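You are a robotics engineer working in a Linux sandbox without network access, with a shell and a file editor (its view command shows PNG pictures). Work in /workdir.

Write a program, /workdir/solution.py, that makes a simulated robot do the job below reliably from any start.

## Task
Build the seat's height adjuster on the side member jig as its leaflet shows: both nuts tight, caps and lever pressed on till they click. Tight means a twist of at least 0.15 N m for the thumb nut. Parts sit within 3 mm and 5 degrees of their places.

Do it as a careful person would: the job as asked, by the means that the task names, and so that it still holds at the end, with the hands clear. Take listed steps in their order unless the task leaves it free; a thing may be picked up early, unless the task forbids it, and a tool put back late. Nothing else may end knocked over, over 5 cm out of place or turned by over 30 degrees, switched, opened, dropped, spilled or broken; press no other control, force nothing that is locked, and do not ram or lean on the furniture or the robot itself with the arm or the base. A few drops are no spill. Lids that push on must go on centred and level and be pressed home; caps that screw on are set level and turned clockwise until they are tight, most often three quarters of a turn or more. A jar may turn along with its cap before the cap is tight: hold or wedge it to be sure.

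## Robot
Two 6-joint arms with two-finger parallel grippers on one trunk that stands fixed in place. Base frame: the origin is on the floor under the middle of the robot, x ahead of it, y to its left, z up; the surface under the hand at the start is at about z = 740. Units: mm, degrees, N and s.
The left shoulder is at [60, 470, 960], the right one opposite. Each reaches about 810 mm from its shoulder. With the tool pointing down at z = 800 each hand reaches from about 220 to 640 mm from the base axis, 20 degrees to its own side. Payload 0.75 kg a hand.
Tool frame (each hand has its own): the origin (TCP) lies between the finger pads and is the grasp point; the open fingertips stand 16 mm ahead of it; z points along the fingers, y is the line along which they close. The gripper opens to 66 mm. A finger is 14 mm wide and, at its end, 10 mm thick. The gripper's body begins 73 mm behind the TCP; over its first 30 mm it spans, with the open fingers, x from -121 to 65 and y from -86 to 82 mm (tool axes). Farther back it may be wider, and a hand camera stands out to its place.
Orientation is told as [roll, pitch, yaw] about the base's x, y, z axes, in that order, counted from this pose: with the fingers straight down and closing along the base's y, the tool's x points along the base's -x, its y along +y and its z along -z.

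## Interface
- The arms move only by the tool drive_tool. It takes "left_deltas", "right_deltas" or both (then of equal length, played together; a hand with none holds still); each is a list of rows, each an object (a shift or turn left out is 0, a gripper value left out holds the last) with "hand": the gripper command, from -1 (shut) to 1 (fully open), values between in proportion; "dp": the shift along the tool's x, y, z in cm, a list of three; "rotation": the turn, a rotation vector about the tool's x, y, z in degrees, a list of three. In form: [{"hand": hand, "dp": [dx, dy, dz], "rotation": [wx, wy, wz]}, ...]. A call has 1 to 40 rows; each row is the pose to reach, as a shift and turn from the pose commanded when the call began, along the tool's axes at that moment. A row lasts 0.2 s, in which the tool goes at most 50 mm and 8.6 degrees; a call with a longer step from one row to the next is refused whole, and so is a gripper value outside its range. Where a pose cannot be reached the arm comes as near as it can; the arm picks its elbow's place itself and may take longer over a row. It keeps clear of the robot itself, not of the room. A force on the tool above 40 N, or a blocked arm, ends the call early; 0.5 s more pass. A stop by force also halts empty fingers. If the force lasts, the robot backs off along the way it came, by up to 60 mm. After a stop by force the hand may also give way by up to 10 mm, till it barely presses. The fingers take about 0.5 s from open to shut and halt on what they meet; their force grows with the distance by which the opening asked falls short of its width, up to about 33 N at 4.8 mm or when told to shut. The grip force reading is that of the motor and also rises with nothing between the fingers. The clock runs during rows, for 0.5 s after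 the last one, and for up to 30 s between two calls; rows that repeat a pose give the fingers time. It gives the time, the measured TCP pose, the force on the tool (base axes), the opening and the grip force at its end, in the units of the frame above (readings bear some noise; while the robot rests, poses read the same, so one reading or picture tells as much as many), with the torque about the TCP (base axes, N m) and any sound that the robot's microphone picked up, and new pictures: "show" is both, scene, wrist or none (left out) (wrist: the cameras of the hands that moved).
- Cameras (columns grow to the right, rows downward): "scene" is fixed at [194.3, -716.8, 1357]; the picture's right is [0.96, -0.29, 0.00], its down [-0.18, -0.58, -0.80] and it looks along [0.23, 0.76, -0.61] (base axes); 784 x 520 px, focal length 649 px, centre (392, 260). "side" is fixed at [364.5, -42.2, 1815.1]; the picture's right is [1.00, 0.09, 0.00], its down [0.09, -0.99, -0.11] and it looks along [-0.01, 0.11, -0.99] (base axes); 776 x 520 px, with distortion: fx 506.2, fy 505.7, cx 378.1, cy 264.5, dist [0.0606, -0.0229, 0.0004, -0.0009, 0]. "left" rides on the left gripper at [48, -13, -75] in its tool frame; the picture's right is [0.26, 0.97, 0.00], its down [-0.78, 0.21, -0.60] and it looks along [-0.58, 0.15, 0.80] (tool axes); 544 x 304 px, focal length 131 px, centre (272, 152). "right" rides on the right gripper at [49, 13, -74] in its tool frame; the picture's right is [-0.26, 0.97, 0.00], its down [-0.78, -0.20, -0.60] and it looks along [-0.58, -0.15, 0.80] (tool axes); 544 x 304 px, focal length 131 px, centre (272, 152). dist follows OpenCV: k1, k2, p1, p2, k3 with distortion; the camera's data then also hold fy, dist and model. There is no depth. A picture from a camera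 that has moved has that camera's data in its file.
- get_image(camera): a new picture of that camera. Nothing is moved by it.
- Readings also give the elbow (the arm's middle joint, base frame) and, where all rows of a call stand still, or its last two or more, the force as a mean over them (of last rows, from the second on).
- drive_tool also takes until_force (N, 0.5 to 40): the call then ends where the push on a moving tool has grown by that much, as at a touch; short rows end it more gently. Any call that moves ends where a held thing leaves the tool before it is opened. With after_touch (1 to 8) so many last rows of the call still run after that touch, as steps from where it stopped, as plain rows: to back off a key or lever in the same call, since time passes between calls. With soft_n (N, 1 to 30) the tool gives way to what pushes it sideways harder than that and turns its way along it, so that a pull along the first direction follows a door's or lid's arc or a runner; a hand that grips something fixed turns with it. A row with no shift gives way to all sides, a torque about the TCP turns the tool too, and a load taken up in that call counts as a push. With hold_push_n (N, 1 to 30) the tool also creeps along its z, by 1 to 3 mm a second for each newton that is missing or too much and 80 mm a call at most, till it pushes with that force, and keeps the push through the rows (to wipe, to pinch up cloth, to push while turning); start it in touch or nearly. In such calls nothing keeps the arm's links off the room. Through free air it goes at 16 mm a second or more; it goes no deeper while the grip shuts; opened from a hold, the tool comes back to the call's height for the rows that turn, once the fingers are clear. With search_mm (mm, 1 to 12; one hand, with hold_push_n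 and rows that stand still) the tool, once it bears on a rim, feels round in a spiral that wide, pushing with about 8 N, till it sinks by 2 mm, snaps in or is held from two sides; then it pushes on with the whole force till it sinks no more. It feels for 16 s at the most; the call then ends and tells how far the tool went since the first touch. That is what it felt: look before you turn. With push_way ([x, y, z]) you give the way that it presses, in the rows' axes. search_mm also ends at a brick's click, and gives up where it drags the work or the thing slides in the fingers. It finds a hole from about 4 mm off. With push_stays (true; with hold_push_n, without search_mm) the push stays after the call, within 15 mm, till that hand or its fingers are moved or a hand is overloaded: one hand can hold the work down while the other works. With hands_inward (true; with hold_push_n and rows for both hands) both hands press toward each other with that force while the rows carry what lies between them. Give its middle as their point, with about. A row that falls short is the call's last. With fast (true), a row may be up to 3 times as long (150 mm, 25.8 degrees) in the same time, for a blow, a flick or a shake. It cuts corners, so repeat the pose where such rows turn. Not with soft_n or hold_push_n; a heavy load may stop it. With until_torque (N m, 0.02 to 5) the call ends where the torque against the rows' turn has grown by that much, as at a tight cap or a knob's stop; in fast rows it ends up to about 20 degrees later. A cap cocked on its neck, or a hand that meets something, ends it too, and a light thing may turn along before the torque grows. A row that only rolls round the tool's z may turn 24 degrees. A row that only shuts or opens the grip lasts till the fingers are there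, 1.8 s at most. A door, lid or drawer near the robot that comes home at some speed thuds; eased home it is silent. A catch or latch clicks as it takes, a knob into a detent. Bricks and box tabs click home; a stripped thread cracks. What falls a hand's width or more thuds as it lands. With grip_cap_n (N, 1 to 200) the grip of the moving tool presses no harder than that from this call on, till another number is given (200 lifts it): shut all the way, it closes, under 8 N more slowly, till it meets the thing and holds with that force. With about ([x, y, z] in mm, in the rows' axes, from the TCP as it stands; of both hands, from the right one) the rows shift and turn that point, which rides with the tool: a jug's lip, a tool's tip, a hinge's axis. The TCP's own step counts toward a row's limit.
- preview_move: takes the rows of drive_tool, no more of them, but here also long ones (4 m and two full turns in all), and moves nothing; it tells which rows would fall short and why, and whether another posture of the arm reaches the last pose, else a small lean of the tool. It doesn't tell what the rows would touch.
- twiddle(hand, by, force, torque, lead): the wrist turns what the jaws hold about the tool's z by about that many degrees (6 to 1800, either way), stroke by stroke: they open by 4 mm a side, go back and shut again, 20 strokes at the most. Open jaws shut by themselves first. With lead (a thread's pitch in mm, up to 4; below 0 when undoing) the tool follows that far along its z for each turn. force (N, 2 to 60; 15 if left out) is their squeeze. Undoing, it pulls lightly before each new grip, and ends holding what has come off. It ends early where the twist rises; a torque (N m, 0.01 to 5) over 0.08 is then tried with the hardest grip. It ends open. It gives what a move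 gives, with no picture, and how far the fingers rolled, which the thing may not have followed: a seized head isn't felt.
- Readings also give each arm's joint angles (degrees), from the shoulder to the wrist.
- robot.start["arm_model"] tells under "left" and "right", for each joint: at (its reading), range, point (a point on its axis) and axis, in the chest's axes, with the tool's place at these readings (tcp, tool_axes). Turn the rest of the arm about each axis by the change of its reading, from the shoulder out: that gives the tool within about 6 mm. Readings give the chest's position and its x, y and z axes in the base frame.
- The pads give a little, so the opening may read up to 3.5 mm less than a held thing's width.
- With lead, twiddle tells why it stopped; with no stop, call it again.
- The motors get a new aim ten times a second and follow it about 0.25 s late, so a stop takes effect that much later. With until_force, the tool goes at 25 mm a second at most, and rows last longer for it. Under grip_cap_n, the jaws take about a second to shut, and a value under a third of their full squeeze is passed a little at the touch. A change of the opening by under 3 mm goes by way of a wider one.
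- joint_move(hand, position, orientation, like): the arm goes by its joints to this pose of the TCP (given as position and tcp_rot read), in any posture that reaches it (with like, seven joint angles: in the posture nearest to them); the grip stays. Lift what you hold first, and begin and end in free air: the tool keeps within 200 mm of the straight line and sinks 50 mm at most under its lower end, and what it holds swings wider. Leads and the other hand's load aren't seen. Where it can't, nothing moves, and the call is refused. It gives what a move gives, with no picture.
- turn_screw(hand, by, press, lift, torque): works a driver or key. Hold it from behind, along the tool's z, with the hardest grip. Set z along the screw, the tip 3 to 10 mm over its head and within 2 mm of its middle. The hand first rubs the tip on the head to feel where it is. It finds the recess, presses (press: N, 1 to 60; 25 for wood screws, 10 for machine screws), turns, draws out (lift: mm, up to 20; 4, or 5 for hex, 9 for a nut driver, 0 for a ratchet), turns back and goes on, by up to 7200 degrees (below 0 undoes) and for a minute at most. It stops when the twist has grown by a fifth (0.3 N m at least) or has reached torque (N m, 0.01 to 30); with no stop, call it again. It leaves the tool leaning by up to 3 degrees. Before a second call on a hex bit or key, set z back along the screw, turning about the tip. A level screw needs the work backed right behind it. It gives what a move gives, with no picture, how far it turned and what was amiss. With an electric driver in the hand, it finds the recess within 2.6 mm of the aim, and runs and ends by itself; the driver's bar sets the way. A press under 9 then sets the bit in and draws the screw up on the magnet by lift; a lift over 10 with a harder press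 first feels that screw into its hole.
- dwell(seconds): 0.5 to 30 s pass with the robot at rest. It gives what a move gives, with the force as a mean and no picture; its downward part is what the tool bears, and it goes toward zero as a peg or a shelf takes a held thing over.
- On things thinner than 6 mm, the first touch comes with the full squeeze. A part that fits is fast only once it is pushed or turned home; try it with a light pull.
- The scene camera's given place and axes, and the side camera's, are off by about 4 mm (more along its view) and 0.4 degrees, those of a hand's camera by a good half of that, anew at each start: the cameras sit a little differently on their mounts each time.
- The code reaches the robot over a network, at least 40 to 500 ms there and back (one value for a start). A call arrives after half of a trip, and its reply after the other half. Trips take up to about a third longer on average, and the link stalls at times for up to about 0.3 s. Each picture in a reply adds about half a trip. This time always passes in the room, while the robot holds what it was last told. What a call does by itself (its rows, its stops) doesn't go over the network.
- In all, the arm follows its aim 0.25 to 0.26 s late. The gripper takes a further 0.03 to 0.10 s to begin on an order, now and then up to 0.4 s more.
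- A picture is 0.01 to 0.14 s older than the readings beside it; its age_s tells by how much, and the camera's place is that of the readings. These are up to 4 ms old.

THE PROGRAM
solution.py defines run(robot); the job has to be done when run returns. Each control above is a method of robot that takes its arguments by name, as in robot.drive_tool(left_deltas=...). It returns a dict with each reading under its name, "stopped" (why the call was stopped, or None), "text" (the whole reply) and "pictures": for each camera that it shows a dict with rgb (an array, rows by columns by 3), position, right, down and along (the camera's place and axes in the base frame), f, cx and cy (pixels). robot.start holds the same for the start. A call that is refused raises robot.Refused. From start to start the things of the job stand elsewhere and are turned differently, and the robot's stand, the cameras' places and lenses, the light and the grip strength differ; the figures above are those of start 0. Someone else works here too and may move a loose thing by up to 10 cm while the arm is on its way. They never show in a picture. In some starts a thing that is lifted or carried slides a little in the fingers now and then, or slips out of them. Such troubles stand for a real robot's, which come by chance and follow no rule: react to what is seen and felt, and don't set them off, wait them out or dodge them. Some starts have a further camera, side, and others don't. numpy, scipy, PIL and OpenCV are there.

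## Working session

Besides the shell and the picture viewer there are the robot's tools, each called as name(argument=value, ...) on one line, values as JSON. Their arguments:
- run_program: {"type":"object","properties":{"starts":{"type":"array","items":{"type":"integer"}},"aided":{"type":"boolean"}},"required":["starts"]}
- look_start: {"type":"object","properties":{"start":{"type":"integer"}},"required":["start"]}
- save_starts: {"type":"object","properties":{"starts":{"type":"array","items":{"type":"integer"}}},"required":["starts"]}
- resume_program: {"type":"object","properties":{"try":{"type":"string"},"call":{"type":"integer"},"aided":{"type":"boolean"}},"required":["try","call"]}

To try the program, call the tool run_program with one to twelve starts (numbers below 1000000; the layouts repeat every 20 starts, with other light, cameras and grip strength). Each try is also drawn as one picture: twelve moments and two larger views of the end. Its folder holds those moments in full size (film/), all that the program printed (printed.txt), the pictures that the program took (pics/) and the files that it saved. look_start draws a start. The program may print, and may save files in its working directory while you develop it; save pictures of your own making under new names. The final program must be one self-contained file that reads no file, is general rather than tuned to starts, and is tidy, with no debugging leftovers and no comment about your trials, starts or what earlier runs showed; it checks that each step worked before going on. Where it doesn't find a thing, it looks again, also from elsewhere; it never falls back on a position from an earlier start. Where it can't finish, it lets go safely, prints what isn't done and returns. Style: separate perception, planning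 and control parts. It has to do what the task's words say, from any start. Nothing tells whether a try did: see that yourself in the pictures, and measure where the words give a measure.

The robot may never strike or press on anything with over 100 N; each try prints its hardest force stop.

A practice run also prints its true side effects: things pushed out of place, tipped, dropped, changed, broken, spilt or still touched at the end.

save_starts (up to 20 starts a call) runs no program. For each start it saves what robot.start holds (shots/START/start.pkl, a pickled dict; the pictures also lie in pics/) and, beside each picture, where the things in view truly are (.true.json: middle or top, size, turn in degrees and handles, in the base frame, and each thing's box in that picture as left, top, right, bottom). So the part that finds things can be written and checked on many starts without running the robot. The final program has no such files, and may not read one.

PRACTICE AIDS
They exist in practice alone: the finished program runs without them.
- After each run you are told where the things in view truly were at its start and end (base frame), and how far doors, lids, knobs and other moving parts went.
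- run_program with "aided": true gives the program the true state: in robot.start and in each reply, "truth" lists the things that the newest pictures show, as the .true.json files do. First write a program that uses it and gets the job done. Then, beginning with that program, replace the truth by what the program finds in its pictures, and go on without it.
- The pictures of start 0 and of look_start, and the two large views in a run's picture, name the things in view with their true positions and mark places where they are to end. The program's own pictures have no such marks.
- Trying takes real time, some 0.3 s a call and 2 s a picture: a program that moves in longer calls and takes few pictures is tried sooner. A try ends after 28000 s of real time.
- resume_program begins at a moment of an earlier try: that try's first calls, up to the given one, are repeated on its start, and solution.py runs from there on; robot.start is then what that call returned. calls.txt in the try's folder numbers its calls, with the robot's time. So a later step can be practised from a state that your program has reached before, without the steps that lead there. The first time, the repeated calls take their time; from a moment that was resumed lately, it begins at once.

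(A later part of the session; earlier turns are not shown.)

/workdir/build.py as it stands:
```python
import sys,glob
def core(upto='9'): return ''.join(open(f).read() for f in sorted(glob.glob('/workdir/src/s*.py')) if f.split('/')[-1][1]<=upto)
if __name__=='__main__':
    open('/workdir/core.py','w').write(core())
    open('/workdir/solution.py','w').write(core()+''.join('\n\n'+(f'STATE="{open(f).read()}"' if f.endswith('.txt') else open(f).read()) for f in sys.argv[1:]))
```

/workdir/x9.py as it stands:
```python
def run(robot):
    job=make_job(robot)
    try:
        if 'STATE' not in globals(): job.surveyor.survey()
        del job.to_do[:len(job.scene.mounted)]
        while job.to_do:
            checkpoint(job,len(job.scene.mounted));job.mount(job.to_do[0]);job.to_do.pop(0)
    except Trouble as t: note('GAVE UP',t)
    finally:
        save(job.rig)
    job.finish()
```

```bash
cd /workdir && wc -l src/*.py dev.py x9.py build.py && cat src/s0_common.py src/s1_shapes.py
```

```text
  147 src/s0_common.py
  227 src/s1_shapes.py
  201 src/s2_vision.py
  232 src/s3_find.py
  244 src/s4_plan.py
  232 src/s5_control.py
  101 src/s6_survey.py
  267 src/s7_hand.py
  110 src/s8_job.py
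   45 dev.py
   11 x9.py
    5 build.py
 1822 total
"""Builds the seat height adjuster on the side member jig, as its leaflet shows.

Perception  finds the jig and the parts in the hand cameras' pictures, and calibrates the
            arms against the jig.
Planning    chooses the hand, the grasp and the way for each part.
Control     moves the soft arms and works the grippers.
The job     takes the leaflet's steps in their order and checks each one.

Lengths are in mm and angles in radians. A pose is a 4 x 4 matrix; a twist is a shift followed
by a rotation vector.
"""
from contextlib import suppress
from dataclasses import dataclass, field
from functools import cached_property

import cv2
import numpy as np
from scipy.spatial.transform import Rotation

DEG = np.pi / 180
SIDES = ("left", "right")
TABLE_Z = 740.0
TOOL_DOWN = np.diag([-1.0, 1.0, -1.0])


class Trouble(Exception):
    """A step did not work as planned."""


# ======================================================================================
# Geometry
# ======================================================================================

def turn(vector):
    return cv2.Rodrigues(np.asarray(vector, float))[0]


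def pose(position=(0, 0, 0), axes=np.eye(3)):
    matrix = np.eye(4)
    matrix[:3, :3], matrix[:3, 3] = axes, position
    return matrix


def level_pose(x, y, z, yaw=0.0):
    return pose((x, y, z), turn((0, 0, yaw)))


def inverse(matrix):
    return pose(-matrix[:3, :3].T @ matrix[:3, 3], matrix[:3, :3].T)


def carry(matrix, points):
    return np.asarray(points, float) @ matrix[:3, :3].T + matrix[:3, 3]


def raised(matrix, height):
    return pose((0, 0, height)) @ matrix


def twisted(matrix, twist):
    """The pose after a twist along its own axes."""
    return matrix @ pose(twist[:3], turn(twist[3:]))


def twist_between(first, second):
    step = inverse(first) @ second
    return np.r_[step[:3, 3], Rotation.from_matrix(step[:3, :3]).as_rotvec()]


def adjoint(matrix):
    """Maps twists from the frame of a pose to the frame that the pose is given in."""
    axes = matrix[:3, :3]
    return np.block([[axes, np.cross(matrix[:3, 3], axes.T).T], [np.zeros((3, 3)), axes]])


def yaw_of(matrix):
    return np.arctan2(matrix[1, 0], matrix[0, 0])


def wrapped(angle):
    return (angle + np.pi) % (2 * np.pi) - np.pi


def unit(vectors):
    return vectors / (np.linalg.norm(vectors, axis=-1, keepdims=True) + 1e-12)


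def spread(shift, angle):
    """Covariance of a twist from its standard deviations in mm and degrees."""
    return np.diag(np.r_[np.ones(3) * shift, np.ones(3) * np.asarray(angle) * DEG] ** 2)


def read_pose(reply, side):
    axes = Rotation.from_euler("xyz", reply[side + "_tcp_rot"], degrees=True).as_matrix()
    return pose(reply[side + "_position"], axes @ TOOL_DOWN)


class Kinematics:
    """An arm with a ball wrist. Joints: waist, shoulder, elbow, forearm, pitch, roll."""

    def __init__(self, start, side):
        model = start["arm_model"][side]
        points = np.array(model["point"]) + np.round(start["chest position"])
        self.shoulder = points[1]
        self.upper_arm = np.linalg.norm(points[3] - points[1])
        self.forearm = np.linalg.norm(points[5] - points[3])
        self.longest_span = self.upper_arm + self.forearm
        self.hand = np.linalg.norm(np.subtract(model["tcp"], model["point"][5]))

    def frames(self, joints):
        """The tool's pose, and the twist that each joint gives, in the base frame."""
        axes, point, twists = np.eye(3), self.shoulder, []
        lengths = (0, self.upper_arm, self.forearm, 0, self.hand, 0)
        for angle, axis, length in zip(joints, (2, 1, 1, 2, 1, 2), lengths):
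            twists.append((point, axes[:, axis]))
            axes = axes @ turn(np.eye(3)[axis] * angle)
            point = point + length * axes[:, 2]
        points, directions = np.swapaxes(twists, 0, 1)
        return pose(point, axes), np.vstack([np.cross(points, directions).T, directions.T])

    def tool(self, joints):
        return self.frames(joints)[0]

    def wrist(self, tools):
        """From the shoulder to the wrist."""
        return tools[..., :3, 3] - self.hand * tools[..., :3, 2] - self.shoulder

    def joints(self, tools):
        """The elbow-up posture for poses; beyond its reach the arm is stretched toward them."""
        wrist = self.wrist(tools)
        x, y, z = np.moveaxis(wrist, -1, 0)
        a, b, span = self.upper_arm, self.forearm, np.linalg.norm(wrist, axis=-1)
        waist, slope = np.arctan2(y, x), np.arctan2(np.hypot(x, y), z)
        upper = slope - np.arccos(np.minimum(1, (a * a + span * span - b * b) / (2 * a * span)))
        lower = slope + np.arccos(np.minimum(1, (b * b + span * span - a * a) / (2 * b * span)))
        forward, left, up = np.moveaxis(tools[..., :3, :3], (-2, -1), (0, 1))
        outward = np.cos(waist) * forward + np.sin(waist) * left
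        aside = np.cos(waist) * left - np.sin(waist) * forward
        across = np.cos(lower) * outward - np.sin(lower) * up
        along = np.sin(lower) * outward + np.cos(lower) * up
        return np.stack([waist, upper, lower - upper, np.arctan2(aside[2], across[2]),
                         np.arccos(np.clip(along[2], -1, 1)), np.arctan2(along[1], -along[0])], -1)

    def leverage(self, joints):
        """The wrist's distance ahead of the shoulder and of the elbow, in half metres."""
        outer = self.forearm * np.sin(joints[..., 1] + joints[..., 2])
        return np.stack([outer + self.upper_arm * np.sin(joints[..., 1]), outer], -1) / 500


# ======================================================================================
# Perception: shapes of the jig, the parts and the fingers
# ======================================================================================

def disc(x, y, radius, first=0, last=360):
    angles = np.linspace(first, last, 48, endpoint=last - first < 360) * DEG
    return np.c_[x + radius * np.cos(angles), y + radius * np.sin(angles)]


def box(x0, x1, y0, y1):
    return np.array([(x0, y0), (x1, y0), (x1, y1), (x0, y1)], float)


def hull(*outlines):
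    return cv2.convexHull(np.vstack(outlines).astype(np.float32))[:, 0].astype(float)


def along_outline(outline, spacing):
    """Evenly spaced points on a closed outline, and its direction at each."""
    sides = np.roll(outline, -1, axis=0) - outline
    ends = np.r_[0, np.cumsum(np.linalg.norm(sides, axis=1))]
    count = max(8, int(ends[-1] / spacing))
    places = (np.arange(count) + 0.5) * ends[-1] / count
    index = np.searchsorted(ends, places) - 1
    directions = unit(sides[index])
    return outline[index] + directions * (places - ends[index])[:, None], directions


class Shape:
    """Flat-topped layers on a common foot: a height map, and points on the edges to look for.

    A layer is (outline, top, edges); a later one replaces the earlier ones where it lies.
    edges names the ends of its wall that show in a picture: "rim", "foot" or both. The walls
    may begin at an overhang, above a narrower foot that does not show.
    """
    CELL = 0.25

    def __init__(self, layers, spacing=2.0, overhang=0.0):
        outlines = np.vstack([layer[0] for layer in layers])
        self.corner = outlines.min(0) - 2
        size = np.ceil((outlines.max(0) + 2 - self.corner) / self.CELL).astype(int)
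        self.heights = np.zeros(size[::-1], np.float32)
        for outline, top, _ in layers:
            cells = np.round((outline - self.corner) / self.CELL * 16).astype(np.int32)
            cv2.fillPoly(self.heights, [cells], float(top), shift=4)
        self.core = cv2.erode(self.heights, np.ones((5, 5)))
        self.top = float(self.heights.max())
        points, directions = [], []
        for outline, _, edges in layers:
            places, ways = along_outline(np.asarray(outline, float), spacing)
            beside = [self.height_at(places + step * ways[:, ::-1] * (1, -1))
                      for step in (-0.4, 0.4)]
            low, high = np.sort(beside, axis=0)
            wall = high > low + 0.1
            for name, level in (("rim", high), ("foot", np.maximum(low, overhang))):
                if name in edges:
                    points.append(np.c_[places, level][wall])
                    directions.append(np.c_[ways, 0 * level][wall])
        self.points, self.directions = np.vstack(points), np.vstack(directions)
        self.outlines = [np.asarray(outline, float) for outline, top, _ in layers if top > 0]
        self.middle = (outlines.min(0) + outlines.max(0)) / 2
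        self.radius = np.linalg.norm(outlines - self.middle, axis=1).max()

    def height_at(self, places, heights=None):
        cells = np.round((places[..., :2] - self.corner) / self.CELL).astype(int)
        rows, columns = self.heights.shape
        heights = self.heights if heights is None else heights
        return heights[cells[..., 1].clip(0, rows - 1), cells[..., 0].clip(0, columns - 1)]

    def hides(self, points, eye):
        """Which points lie behind the shape as seen from the eye, all in the shape's frame."""
        levels = np.arange(0.5, self.top, 1.0)
        share = (levels - points[:, 2:]) / np.maximum(eye[2] - points[:, 2:], 1)
        places = points[:, None] + share[..., None] * (eye - points)[:, None]
        return ((self.height_at(places, self.core) > levels) & (share > 0)).any(1)


# The jig's frame: origin on the table under its middle, x away from the rail, y to the front pivot.
BASE_TOP = 10.0
MEMBER_TOP = BASE_TOP + 16
PIN_TOP = MEMBER_TOP + 20
STUD_TOP = MEMBER_TOP + 40
REAR_PIN, FRONT_PIN = (30, -85), (30, 115)
REAR_RAIL_PIN, FRONT_RAIL_PIN = (-65, -115), (-65, 85)
STUDS = ((66, -6), (-6, -6))
MEMBER_OUTLINE = np.array([
    (8.7, 145.9), (4.3, 60.5), (-23.7, 20.4), (-23.7, -41.3), (-2.2, -71.0), (-2.0, -129.7),
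    (61.2, -129.6), (83.7, -60.4), (83.7, 30.8), (66.0, 70.4), (57.5, 146.1)])


def jig_shape():
    layers = [(box(-89.5, 89.5, -149.6, 149.6), BASE_TOP, "rim"),
              (box(-79.8, -50.3, -145.1, 139.9), MEMBER_TOP - 0.4, "rim"),
              (MEMBER_OUTLINE, MEMBER_TOP - 0.2, "rim"),
              (disc(35.8, 61.9, 10.9), BASE_TOP, "rim"),
              (disc(45.9, -112.1, 5.9), BASE_TOP, "rim")]
    layers += [(disc(x, y, 4.7), BASE_TOP + 0.55, "rim") for x in (-32, 82) for y in (-140, 140)]
    layers += [(box(-69, -61, y - 2.5, y + 2.5), MEMBER_TOP - 0.2, "rim")
               for y in range(-85, 48, 11)]
    for pin in (REAR_RAIL_PIN, FRONT_RAIL_PIN):
        layers += [(disc(*pin, 11.7), MEMBER_TOP + 2, "rim"), (disc(*pin, 8), MEMBER_TOP + 9, "")]
    for pin in (REAR_PIN, FRONT_PIN, REAR_RAIL_PIN, FRONT_RAIL_PIN):
        layers += [(disc(*pin, 5), PIN_TOP - 2, ""), (disc(*pin, 3.3), PIN_TOP, "rim")]
    for stud in STUDS:
        layers += [(disc(*stud, 4), STUD_TOP - 1, ""), (disc(*stud, 2.9), STUD_TOP, "rim")]
    return Shape(layers, spacing=3.5)


JIG = jig_shape()
BOTH = "rim foot"
LINK_EYES = ((-49.8, 0, 0), (49.8, 0, 0))


def link_shape(*extras):
    """A bar with an eye at either end; the origin lies midway."""
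    layers = [(box(-49.8, 49.8, -10.9, 10.9), 6, BOTH), *extras]
    for radius, top, edges in ((15.85, 6, BOTH), (8.6, 0, "rim")):
        layers += [(disc(x, 0, radius), top, edges) for x in (-49.8, 49.8)]
    return Shape(layers)


def ratchet_shape():
    layers = [(disc(0, 0, 26.5), 29, "rim")]
    layers += [(hull(disc(0, 0, 10.7), disc(x, 12, 10.7)), 29, "rim") for x in (-36, 36)]
    layers += [(disc(x, 12, 4.8), 0, "rim") for x in (-36, 36)]
    return Shape(layers + [(box(-4, 4, -6, 6), 40, ""), (box(-3.4, 3.4, -5.4, 5.4), 41, "rim")])


def lever_shape():
    handle = hull(*[disc(x, y, 9) for x in (74, 119) for y in (-4.7, 4.7)])
    return Shape([(box(0, 70, -9.5, 9.5), 10, BOTH), (handle, 9.5, BOTH),
                  (disc(0, 0, 18.8), 16, BOTH), (disc(0, 0, 13.3), 11, "rim"),
                  (box(-6.9, 6.9, -4.9, 4.9), 0, "rim")])


def round_shape(*steps, overhang=0.0):
    return Shape([(disc(0, 0, radius), top, edges) for radius, top, edges in steps], 1.5, overhang)


def link_grips(*places):
    return tuple((x, 0, height, yaw, 22) for x in places for height in (-1.5, 1) for yaw in (0, 180))


def sector_grips(radius, width):
    x, y = disc(-49.8, 0, radius, -107.5, -107.5)[0]
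    return tuple((x, y, height, yaw, width) for height in (-1.5, 1) for yaw in (72.5, -107.5))


def yellow(plan):
    return (plan.blue < -0.1) & (plan.red > 0.03) & (plan.red < 0.6)


def grey(plan):
    return ~plan.table & (plan.blue > 0.05) & (plan.red < 0.35)


@dataclass(eq=False)
class Kind:
    """A kind of part. Its frame lies at its foot."""
    name: str
    count: int
    shape: Shape
    colour: object          # picks its cells from a Plan
    grips: tuple            # (x, y, height of the fingertips, degrees of the hand's yaw, width)
    period: float = 0.0     # the turn after which it looks the same; 0 if it is round
    bulk: float = 7.0       # the height at which its outline shows best
    stored: float = 0.0     # how far above the table it is laid out
    balance: tuple = (0, 0)  # where its weight acts
    holes: tuple = ((0, 0, 0),)


BUSH = Kind("pivot bush", 2,
            round_shape((12, 2.3, "rim"), (8, 9, BOTH), (7, 10, ""), (5.25, 0, "rim")),
            lambda plan: (abs(plan.blue) < 0.08) & (plan.red > 0.08) & (plan.red < 0.35),
            ((0, 0, 3.6, 0, 16),), bulk=3)
CAP = Kind("retaining cap", 4, round_shape((11.8, 12.5, BOTH), (10, 14, "rim")),
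           lambda plan: (plan.red > 0.45) & (plan.blue > -0.35), ((0, 0, 4.0, 0, 24),))
NUT = Kind("thumb nut", 2, round_shape((10.6, 16, BOTH), (4.1, 0, "rim"), overhang=4),
           lambda plan: yellow(plan) | (~plan.table & (plan.shade > 0.25) & (plan.blue < 0.05)),
           ((0, 0, 5.0, 0, 21.5),), bulk=8)
HUB_CAP = Kind("hub cap", 1, round_shape((12.8, 12.3, BOTH), (11, 14, "rim")),
               lambda plan: grey(plan) & (plan.shade > -0.35), ((0, 0, 6.5, 0, 26),))
FRONT_LINK = Kind("front link", 1, link_shape(), lambda plan: grey(plan) & (plan.shade < -0.5),
                  link_grips(-12, 0, 12),
                  period=np.pi, bulk=4, stored=12, holes=LINK_EYES)
TOOTHED_LINK = Kind(
    "toothed link", 1,
    link_shape((hull(disc(-49.8, 0, 15.6), disc(-49.8, 0, 49.5, -131, -84)), 6, BOTH),
               (np.vstack([(-49.8, 0), disc(-49.8, 0, 52, -131, -84)]), 6, "")),
    yellow, link_grips(-20, -10) + sector_grips(21, 35.5),
    period=2 * np.pi, bulk=4, stored=12, balance=(-22, -8), holes=LINK_EYES)
RATCHET = Kind("ratchet unit", 1, ratchet_shape(), grey,
               tuple((0, 0, 31, k * 90, (12, 8)[k % 2]) for k in range(4))
               + tuple((0, 0, 17, yaw + half, 53) for yaw in range(-30, 31, 15)
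                       for half in (0, 180)),
               period=2 * np.pi, bulk=24, holes=((-36, 12, 0), (36, 12, 0)))
LEVER = Kind("height lever", 1, lever_shape(), lambda plan: grey(plan) & (plan.shade < -0.15),
             tuple((x, 0, 2.5, yaw, 19) for x in (38, 50) for yaw in (0, 180))
             + tuple((0, 0, 5, yaw, 37.6) for yaw in (-30, 30, 150, 210)),
             period=2 * np.pi, balance=(50, 0))
KINDS = (BUSH, CAP, NUT, HUB_CAP, FRONT_LINK, TOOTHED_LINK, RATCHET, LEVER)

FINGERTIP_Z = 17.5
CAMERA_PLACE = {"left": (47.65, -12.6, -74.25), "right": (47.65, 12.6, -74.25)}


class Fingers:
    """The fingers at one opening, in the tool's frame: their outline's edges, and their bulk."""

    def __init__(self, gap):
        face = gap / 2 + 0.16
        tip, heel = (7.78, face, FINGERTIP_Z), (-1.82, face, FINGERTIP_Z)
        back = (7.78, face + 2.33, FINGERTIP_Z)
        lines = ((tip, heel, 5, 0.8), (heel, (-18.09, face + 4.33, -30), 16, 0.8),
                 (back, (15.64, face + 17.81, -20), 12, 0.55))
        points = np.vstack([np.add(a, np.subtract(b, a) * np.linspace(1 / n, end, n)[:, None])
                            for a, b, n, end in lines])
        ways = np.vstack([np.tile(unit(np.subtract(b, a)), (n, 1)) for a, b, n, _ in lines])
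        self.points = np.vstack([points, points * (1, -1, 1)])
        self.directions = np.vstack([ways, ways * (1, -1, 1)])
        blade = np.array([tip, heel, back, (-29, face + 7, -60), (20, face + 4, -40),
                          (20, face + 27, -42), (-29, face + 28, -60)])
        drum = np.array([(x, face + y, z) for y in (4, 42) for x, z in
                         ((28, -47), (23, -38), (5, -37), (-45, -70), (28, -66))])
        self.hulls = [hull * (1, sign, 1) for hull in (blade, drum) for sign in (1, -1)]
```

```bash
cd /workdir && cat src/s7_hand.py src/s8_job.py
```

```text
class Mislaid(Trouble):
    """A part is not where it was taken to be."""


@dataclass
class Load:
    """A part in a hand; `held` is its pose in the tool's frame."""
    arm: Arm
    part: Part
    leg: Leg
    held: np.ndarray

    @property
    def pose(self):
        return self.arm.tool @ self.held

    def height_over(self, goal):
        return self.pose[2, 3] - goal[2, 3]

    def tool_for(self, goal, height=0.0):
        return raised(goal, height) @ inverse(self.held)


class Handler:
    """Picks parts up and sets them down, watching them with the hand's camera."""
    PINCH = np.array([1, 0, FINGERTIP_Z])
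    LEAD, STROKE, TIGHT = 1.25, 150 * DEG, 0.21

    def __init__(self, rig, scene):
        self.rig, self.scene, self.load = rig, scene, None

    def find(self, arm, part):
        """Takes a look from above; gives the part as it is known then."""
        view = arm.look()
        self.scene.update(view)
        alike = [each for each in self.scene.loose if each.kind is part.kind]
        found = min(alike, key=lambda each: np.linalg.norm(each.middle - part.middle), default=None)
        if found is None or np.linalg.norm(found.middle - part.middle) > 8:
            raise Mislaid(f"the {part.kind.name} has moved")
        if abs(wrapped(yaw_of(found.pose) - yaw_of(part.pose))) > 90 * DEG:
            found.pose = found.pose @ level_pose(0, 0, 0, part.kind.period)
        found.loosen((2, 2, 0.3), (0.1, 0.1, 2))
        self.confirm(found, view)
        return found

    def confirm(self, part, view):
        if not self.scene.track(part, view):
            self.scene.loose.remove(part)
            raise Mislaid(f"the {part.kind.name} is not where it was")

    def pick(self, part, leg):
        """Grips a part."""
        arm, hand = self.rig.use(leg.side), leg.picking
        opening = min(66, leg.width + Planner.PICK_PLAY)
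        tool = part.pose @ hand
        overhead = pose(-30 * unit(tool[:3, 0] * (1, 1, 0))) @ tool
        arm.move(arm.aloft(arm.tool), arm.aloft(overhead), gap=66)
        part = self.find(arm, part)
        above = part.kind.shape.top - carry(hand, self.PINCH)[2] + 8
        arm.move(raised(part.pose @ hand, above + 12), raised(part.pose @ hand, above), gap=opening)
        self.confirm(part, arm.look())
        arm.approach(part.pose @ hand, [self.PINCH], 1.5, 1.0)
        arm.grip(0)
        if abs(arm.gap + 1.5 - leg.width) > 3.5:
            raise Mislaid(f"the fingers missed the {part.kind.name}")
        closing = arm.tool[:3, 1]
        miss = (carry(arm.tool, self.PINCH) - carry(part.pose @ hand, self.PINCH)) @ closing
        part.pose = pose(miss * closing * (1, 1, 0)) @ part.pose
        part.turn_by(hand @ inverse(leg.placing))
        part.loosen((0.6, 0.6, 0.2), 1.5)
        self.confirm(part, arm.look())
        self.scene.vacate(part)
        self.load = Load(arm, part, leg, inverse(arm.tool) @ part.pose)
        return self.load

    def watch(self, load):
        """Sees how a part lies in the hand; gives the view."""
        view, part = load.arm.look(), load.part
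        part.pose = load.pose
        part.loosen(0.3, 1.5)
        if not self.scene.track(part, view):
            raise Mislaid(f"the {part.kind.name} slipped")
        load.held = inverse(load.arm.tool) @ part.pose
        return view

    def carry_over(self, load, goal, height):
        """Takes the load up, across and down to a height above its goal."""
        arm, hover = load.arm, load.tool_for(goal, height)
        depth = carry(arm.tool, self.PINCH)[2] - load.pose[2, 3]
        lifted = within_reach(arm.kinematics, raised(arm.tool, 20))
        arm.move(lifted, arm.aloft(arm.tool, depth), arm.aloft(raised(hover, 10), depth), hover)

    def jig_as_seen(self, view, part):
        """The jig's pose for the arm in the posture of this view."""
        calibration, into = self.rig.calibration, inverse(view.camera)
        others = [(shape, into @ at) for shape, at in self.scene.things()[1:]]
        expected, covariance = calibration.expect(view.side, view.joints)
        fit = view.fit(JIG, expected, 4 * covariance, (4, 3, 2, 1.5),
                       others + [(part.kind.shape, into @ part.pose)])
        note('   jig', fit.seen, fit.agreement, (view.camera @ fit.pose - calibration.jig)[:3, 3])
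        return view.camera @ fit.pose if fit.agreement > 0.6 else calibration.jig

    def let_go(self, load):
        load.arm.grip(min(66, load.leg.width + Planner.PLACE_PLAY))
        self.load = None

    def withdraw(self, arm, part):
        arm.move(within_reach(arm.kinematics, raised(arm.tool, part.kind.shape.top + 12)), pace=15)

    def put_down(self, load):
        arm, part, goal = load.arm, load.part, load.leg.rest @ load.leg.spin
        self.carry_over(load, goal, 12)
        self.watch(load)
        arm.move(load.tool_for(goal, 3), pace=8)
        arm.lower(load.height_over(goal) + 1)
        place = load.pose
        self.let_go(load)
        self.withdraw(arm, part)
        part.pose = level_pose(*place[:2, 3], goal[2, 3], yaw_of(place) * (part.kind.period > 0))
        part.doubt, part.weight = np.zeros((6, 6)), 1.0
        part.loosen((2, 2, 0.6), (0.1, 0.1, 3))
        self.scene.loose.append(part)

    def line_up(self, load, seat, height, tolerance):
        """Brings the load's holes just over their pins; gives the seat's pose as seen."""
        place = self.jig_as_seen(self.watch(load), load.part) @ seat.pose
        goal = place @ load.leg.spin
        miss = twist_between(goal, load.pose)
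        note('miss', miss[:3], miss[3:] / DEG, 'held', load.held[:3, 3])
        if not seat.kind.period:
            goal = goal @ level_pose(0, 0, 0, miss[5])
        load.arm.approach(load.tool_for(goal, height + 2.5), carry(load.held, seat.kind.holes),
                          tolerance, 1.8)
        note('entry', (load.pose - goal)[:3, 3])
        return goal

    def thread(self, load, seat):
        """Lowers a part over its pins until it rests; gives the seat's pose as seen."""
        arm, halfway = load.arm, (seat.entry + seat.rest) / 2
        self.carry_over(load, self.rig.calibration.jig @ seat.pose @ load.leg.spin, seat.clear + 9)
        if seat.clear > seat.entry:
            self.line_up(load, seat, seat.clear, 1.5)
        self.rig.sounds = ""
        for attempt in range(4):
            goal = self.line_up(load, seat, seat.entry, 0.8)
            arm.lower(load.height_over(goal) - max(seat.entry - 6, seat.rest - 1.5))
            note('in', (load.pose - goal)[:3, 3], arm.force)
            if attempt and load.height_over(goal) > max(seat.entry - 2.5, halfway):
                r = arm.push(10, search_mm=4)
                note('SEARCH', (load.pose - goal)[:3, 3], arm.force, r['t'], extra(r))
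            if load.height_over(goal) < max(seat.entry - 2.5, halfway):
                for _ in range(2):
                    if load.height_over(goal) > seat.rest + 1.2:
                        arm.lower(load.height_over(goal) - seat.rest + 1.5)
                note('down', (load.pose - goal)[:3, 3], arm.force, extra(self.rig.reply))
                if load.height_over(goal) < seat.rest + (4 if seat.pressed else 2.2):
                    return goal
            arm.move(raised(arm.tool, seat.entry + 6 - load.height_over(goal)), pace=7)
        raise Trouble(f"the {seat.name} would not go on")

    def press(self, load, goal):
        """Presses a part home, harder and harder until it clicks."""
        for force in (10, 16, 22, 26):
            if self.rig.clicked:
                return
            r = load.arm.push(force)
            note('push', force, (load.pose - goal)[:3, 3], load.arm.force, extra(r))
        if not self.rig.clicked:
            raise Trouble(f"the {load.part.kind.name} did not click")

    def screw(self, load, goal, travel):
        """Runs a nut down its stud, stroke by stroke, until the fingers slip on it.

        A tilted hand pries at the nut except near the roll with which it came, so the last
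        strokes are short ones about that roll.
        """
        arm, tool = load.arm, load.arm.tool
        level, slant = arm.joints[5], np.linalg.norm(tool[:2, 2])
        tool = pose(goal[:3, 3] - carry(tool, (0, 0, FINGERTIP_Z - 5)) + (0, 0, 5)) @ tool
        say = lambda *a: note(*a, carry(arm.tool, (0, 0, FINGERTIP_Z - 5))[:2] - goal[:2, 3], carry(arm.tool, (0, 0, FINGERTIP_Z))[2] - goal[2, 3], 'F', arm.force, 'tw', arm.twist, 'gap', arm.gap)
        note('span', np.linalg.norm(arm.kinematics.wrist(tool)), 'level', level / DEG, 'slant', slant / DEG)
        left, firm = 2 * np.pi * travel / self.LEAD, 0
        if left > 2 * self.STROKE:
            arm.roll_to(self.STROKE)
            left -= self.STROKE - level
        for _ in range(25):
            half = np.clip(left / 2, 30 * DEG, self.STROKE)
            middle = np.clip(level, half - self.STROKE, self.STROKE - half)
            height = max(2 + (25 if half > 35 * DEG else 19) * slant, 4 + self.LEAD * left / (2 * np.pi))
            arm.hold(raised(tool, max(height, 4)))
            self.let_go(load)
            arm.roll_to(middle - half)
            say('  return', height, half / DEG)
            arm.grip(0)
            twists = []
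            for share in (-0.25, 0.15, 0.55, 0.9) if left < 90 * DEG else (1,):
                arm.roll_to(middle + share * half)
                twists.append(arm.twist)
                if abs(arm.gap + 1.5 - load.leg.width) > 4:
                    raise Trouble("the fingers slid off the nut")
            if left < 90 * DEG:
                say('twists', np.array(twists))
                firm += np.mean(twists) > 0.6 * self.TIGHT
                if max(twists) > self.TIGHT and firm > 1 or firm > 3:
                    return
            left -= 2 * half
        raise Trouble("the nut did not get tight")

    def fit(self, load, seat):
        """Mounts a part that is in the hand, and draws the hand away."""
        arm, part = load.arm, load.part
        goal, travel = self.rig.calibration.jig @ seat.pose @ load.leg.spin, seat.rest - 0.3
        if seat.takes(load.pose, self.rig.calibration.jig):
            self.rig.sounds, travel = "", max(0, load.height_over(goal) - 1.5)
            goal = pose(np.r_[load.pose[:2, 3] - goal[:2, 3], 0]) @ goal
            load.arm.push(8)
        else:
            goal = self.thread(load, seat)
        if seat.pressed:
            self.press(load, goal)
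        if seat.kind is NUT:
            self.screw(load, goal, travel)
        self.let_go(load)
        self.withdraw(arm, part)
        part.pose, part.doubt = goal, np.zeros((6, 6))
        part.loosen((1, 1, 2), 2)
        seen = self.scene.track(part, arm.look())
        miss = twist_between(goal, part.pose)
        note('SEATED', seat.name, seen, miss / (1, 1, 1, DEG, DEG, DEG), self.rig.reply['t'])
        if not seen or np.linalg.norm(miss[:3]) > 3.5 or np.linalg.norm(miss[3:]) > 5 * DEG:
            raise Trouble(f"the {seat.name} does not sit right")
        part.pose = goal
        self.scene.mounted.append(part)

    def find_on_seat(self, arm, seat):
        """Looks whether a part was left on a seat; if so it counts as a loose part there."""
        goal = self.rig.calibration.jig @ seat.pose
        tool = pose(np.r_[goal[:2, 3] - arm.tool[:2, 3], 0]) @ arm.tool
        arm.move(arm.aloft(pose(-25 * unit(tool[:3, 0] * (1, 1, 0))) @ tool), gap=66)
        view, found = arm.look(), []
        for height in np.arange(0, seat.entry + 1, 3):
            part = Part(seat.kind, raised(goal, height))
            part.loosen((1, 1, 2), 2)
            agreement, in_sight, part.pose, part.doubt = part.fit(view, self.scene.things())
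            found.append((agreement * (in_sight > 0.2), part))
        agreement, part = max(found, key=lambda pair: pair[0])
        note('ON SEAT', agreement, (part.pose - goal)[:3, 3])
        if agreement > 0.65 and seat.takes(part.pose, self.rig.calibration.jig):
            self.scene.loose.append(part)

    def recover(self):
        """Frees the hands after trouble; what is still held is put down."""
        load, self.load = self.load, None
        for arm in self.rig.arms.values():
            if arm.parked:
                continue
            if load and arm.holding:
                self.watch(load)
                Planner(self.scene, load.part).nearest_rest(load.leg, arm.tool)
                self.put_down(load)
                continue
            if arm.opening < arm.gap + 5:
                arm.grip(min(66, arm.gap + 8))
            arm.move(within_reach(arm.kinematics, raised(arm.tool, 25)), arm.aloft(arm.tool), pace=15)
            arm.grip(66)


# ======================================================================================
# The job
# ======================================================================================

@dataclass
class Seat:
    """Where a part belongs in the jig's frame, and from how far above it is put there."""
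    kind: Kind
    name: str
    pose: np.ndarray
    clear: float            # its foot is above the pins here
    entry: float = None     # the close fit begins here
    rest: float = 0.0       # it lies here before it is pressed or screwed home
    pressed: bool = False

    def __post_init__(self):
        self.entry = self.entry or self.clear

    def takes(self, at, jig):
        """Whether a part with this pose is on the seat's pins."""
        misses = carry(at, self.kind.holes) - carry(jig @ self.pose, self.kind.holes)[:, None]
        return ((np.linalg.norm(misses[..., :2], axis=2) < 3.5)
                & (misses[..., 2] < self.clear)).any(0).all()


def link_seat(kind, name, first, second):
    (x, y), (dx, dy) = np.add(first, second) / 2, np.subtract(second, first)
    return Seat(kind, name, level_pose(x, y, MEMBER_TOP + 2.3, np.arctan2(dy, dx)), 17.7, 7.7)


PINS = {"rear pivot": REAR_PIN, "front pivot": FRONT_PIN,
        "rear rail pin": REAR_RAIL_PIN, "front rail pin": FRONT_RAIL_PIN}
SHAFT = (30, -18)
BUSH_SEATS = [Seat(BUSH, f"bush on the {name}", level_pose(*PINS[name], MEMBER_TOP), 20)
              for name in ("rear pivot", "front pivot")]
LINK_SEATS = [link_seat(TOOTHED_LINK, "toothed link", REAR_PIN, REAR_RAIL_PIN),
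              link_seat(FRONT_LINK, "front link", FRONT_PIN, FRONT_RAIL_PIN)]
CAP_SEATS = [Seat(CAP, f"cap on the {name}", level_pose(*pin, MEMBER_TOP + 10), 10, pressed=True)
             for name, pin in PINS.items()]
RATCHET_SEAT = Seat(RATCHET, "ratchet unit", level_pose(*SHAFT, MEMBER_TOP), 40)
NUT_SEATS = [Seat(NUT, f"nut on the {name} stud", level_pose(*stud, MEMBER_TOP + 29.5), 10.5, rest=7.6)
             for name, stud in zip(("far", "near"), STUDS)]
LEVER_SEAT = Seat(LEVER, "lever", level_pose(*SHAFT, MEMBER_TOP + 29, np.pi / 2), 12, pressed=True)
HUB_SEAT = Seat(HUB_CAP, "hub cap", level_pose(*SHAFT, MEMBER_TOP + 40), 5, pressed=True)
SEATS = [*BUSH_SEATS, *LINK_SEATS, *CAP_SEATS, RATCHET_SEAT, *NUT_SEATS, LEVER_SEAT, HUB_SEAT]


class Job:
    TRIES = 6

    def __init__(self, robot):
        self.rig = Rig(robot)
        self.scene = Scene(self.rig.calibration)
        self.surveyor = Surveyor(self.rig, self.scene)
        self.handler = Handler(self.rig, self.scene)
        self.to_do = list(SEATS)

    def choose(self, seat):
        """The part that is easiest to take to a seat, and the first leg of its way."""
        calibration, options = self.rig.calibration, []
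        goal = calibration.jig @ seat.pose
        parts = [part for part in self.scene.loose if part.kind is seat.kind]
        for part in [part for part in parts if seat.takes(part.pose, calibration.jig)] or parts:
            options.append((part, Planner(self.scene, part).first_leg(goal, seat.clear + 5)))
        part, leg = min(options, key=lambda option: option[1].cost)
        if not np.isfinite(leg.cost):
            raise Trouble(f"no grasp takes the {seat.name} to its place")
        note(seat.name, leg.side, 'cost', leg.cost, 'tilt', np.arccos(-leg.picking[2, 2]) / DEG, leg.rest is not None)
        return part, leg

    def mount(self, seat):
        near, troubles = self.rig.calibration.jig[:3, 3], 0
        while troubles < self.TRIES:
            if not any(part.kind is seat.kind for part in self.scene.loose):
                self.surveyor.search(seat.kind, near)
            part, leg = self.choose(seat)
            near, load = part.middle, None
            try:
                load = self.handler.pick(part, leg)
                if leg.rest is None:
                    return self.handler.fit(load, seat)
                self.handler.put_down(load)
                troubles += 0.5
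            except Trouble as trouble:
                print(f"{seat.name}: {trouble}")
                note('TROUBLE', trouble, self.rig.reply['t'], extra(self.rig.reply))
                troubles += 1
                self.handler.recover()
                if load and leg.rest is None and part not in self.scene.loose:
                    self.handler.find_on_seat(load.arm, seat)
                    if not any(seat.takes(each.pose, self.rig.calibration.jig) for each in self.scene.loose if each.kind is seat.kind):
                        self.surveyor.search(seat.kind, near)
        raise Trouble(f"the {seat.name} was given up")

    def work(self):
        self.surveyor.survey()
        while self.to_do:
            self.mount(self.to_do[0])
            self.to_do.pop(0)

    def finish(self):
        for arm in self.rig.arms.values():
            if not arm.parked:
                arm.park()
        if self.to_do:
            print("Not done:", ", ".join(seat.name for seat in self.to_do))
        else:
            print("The height adjuster is built.")
```

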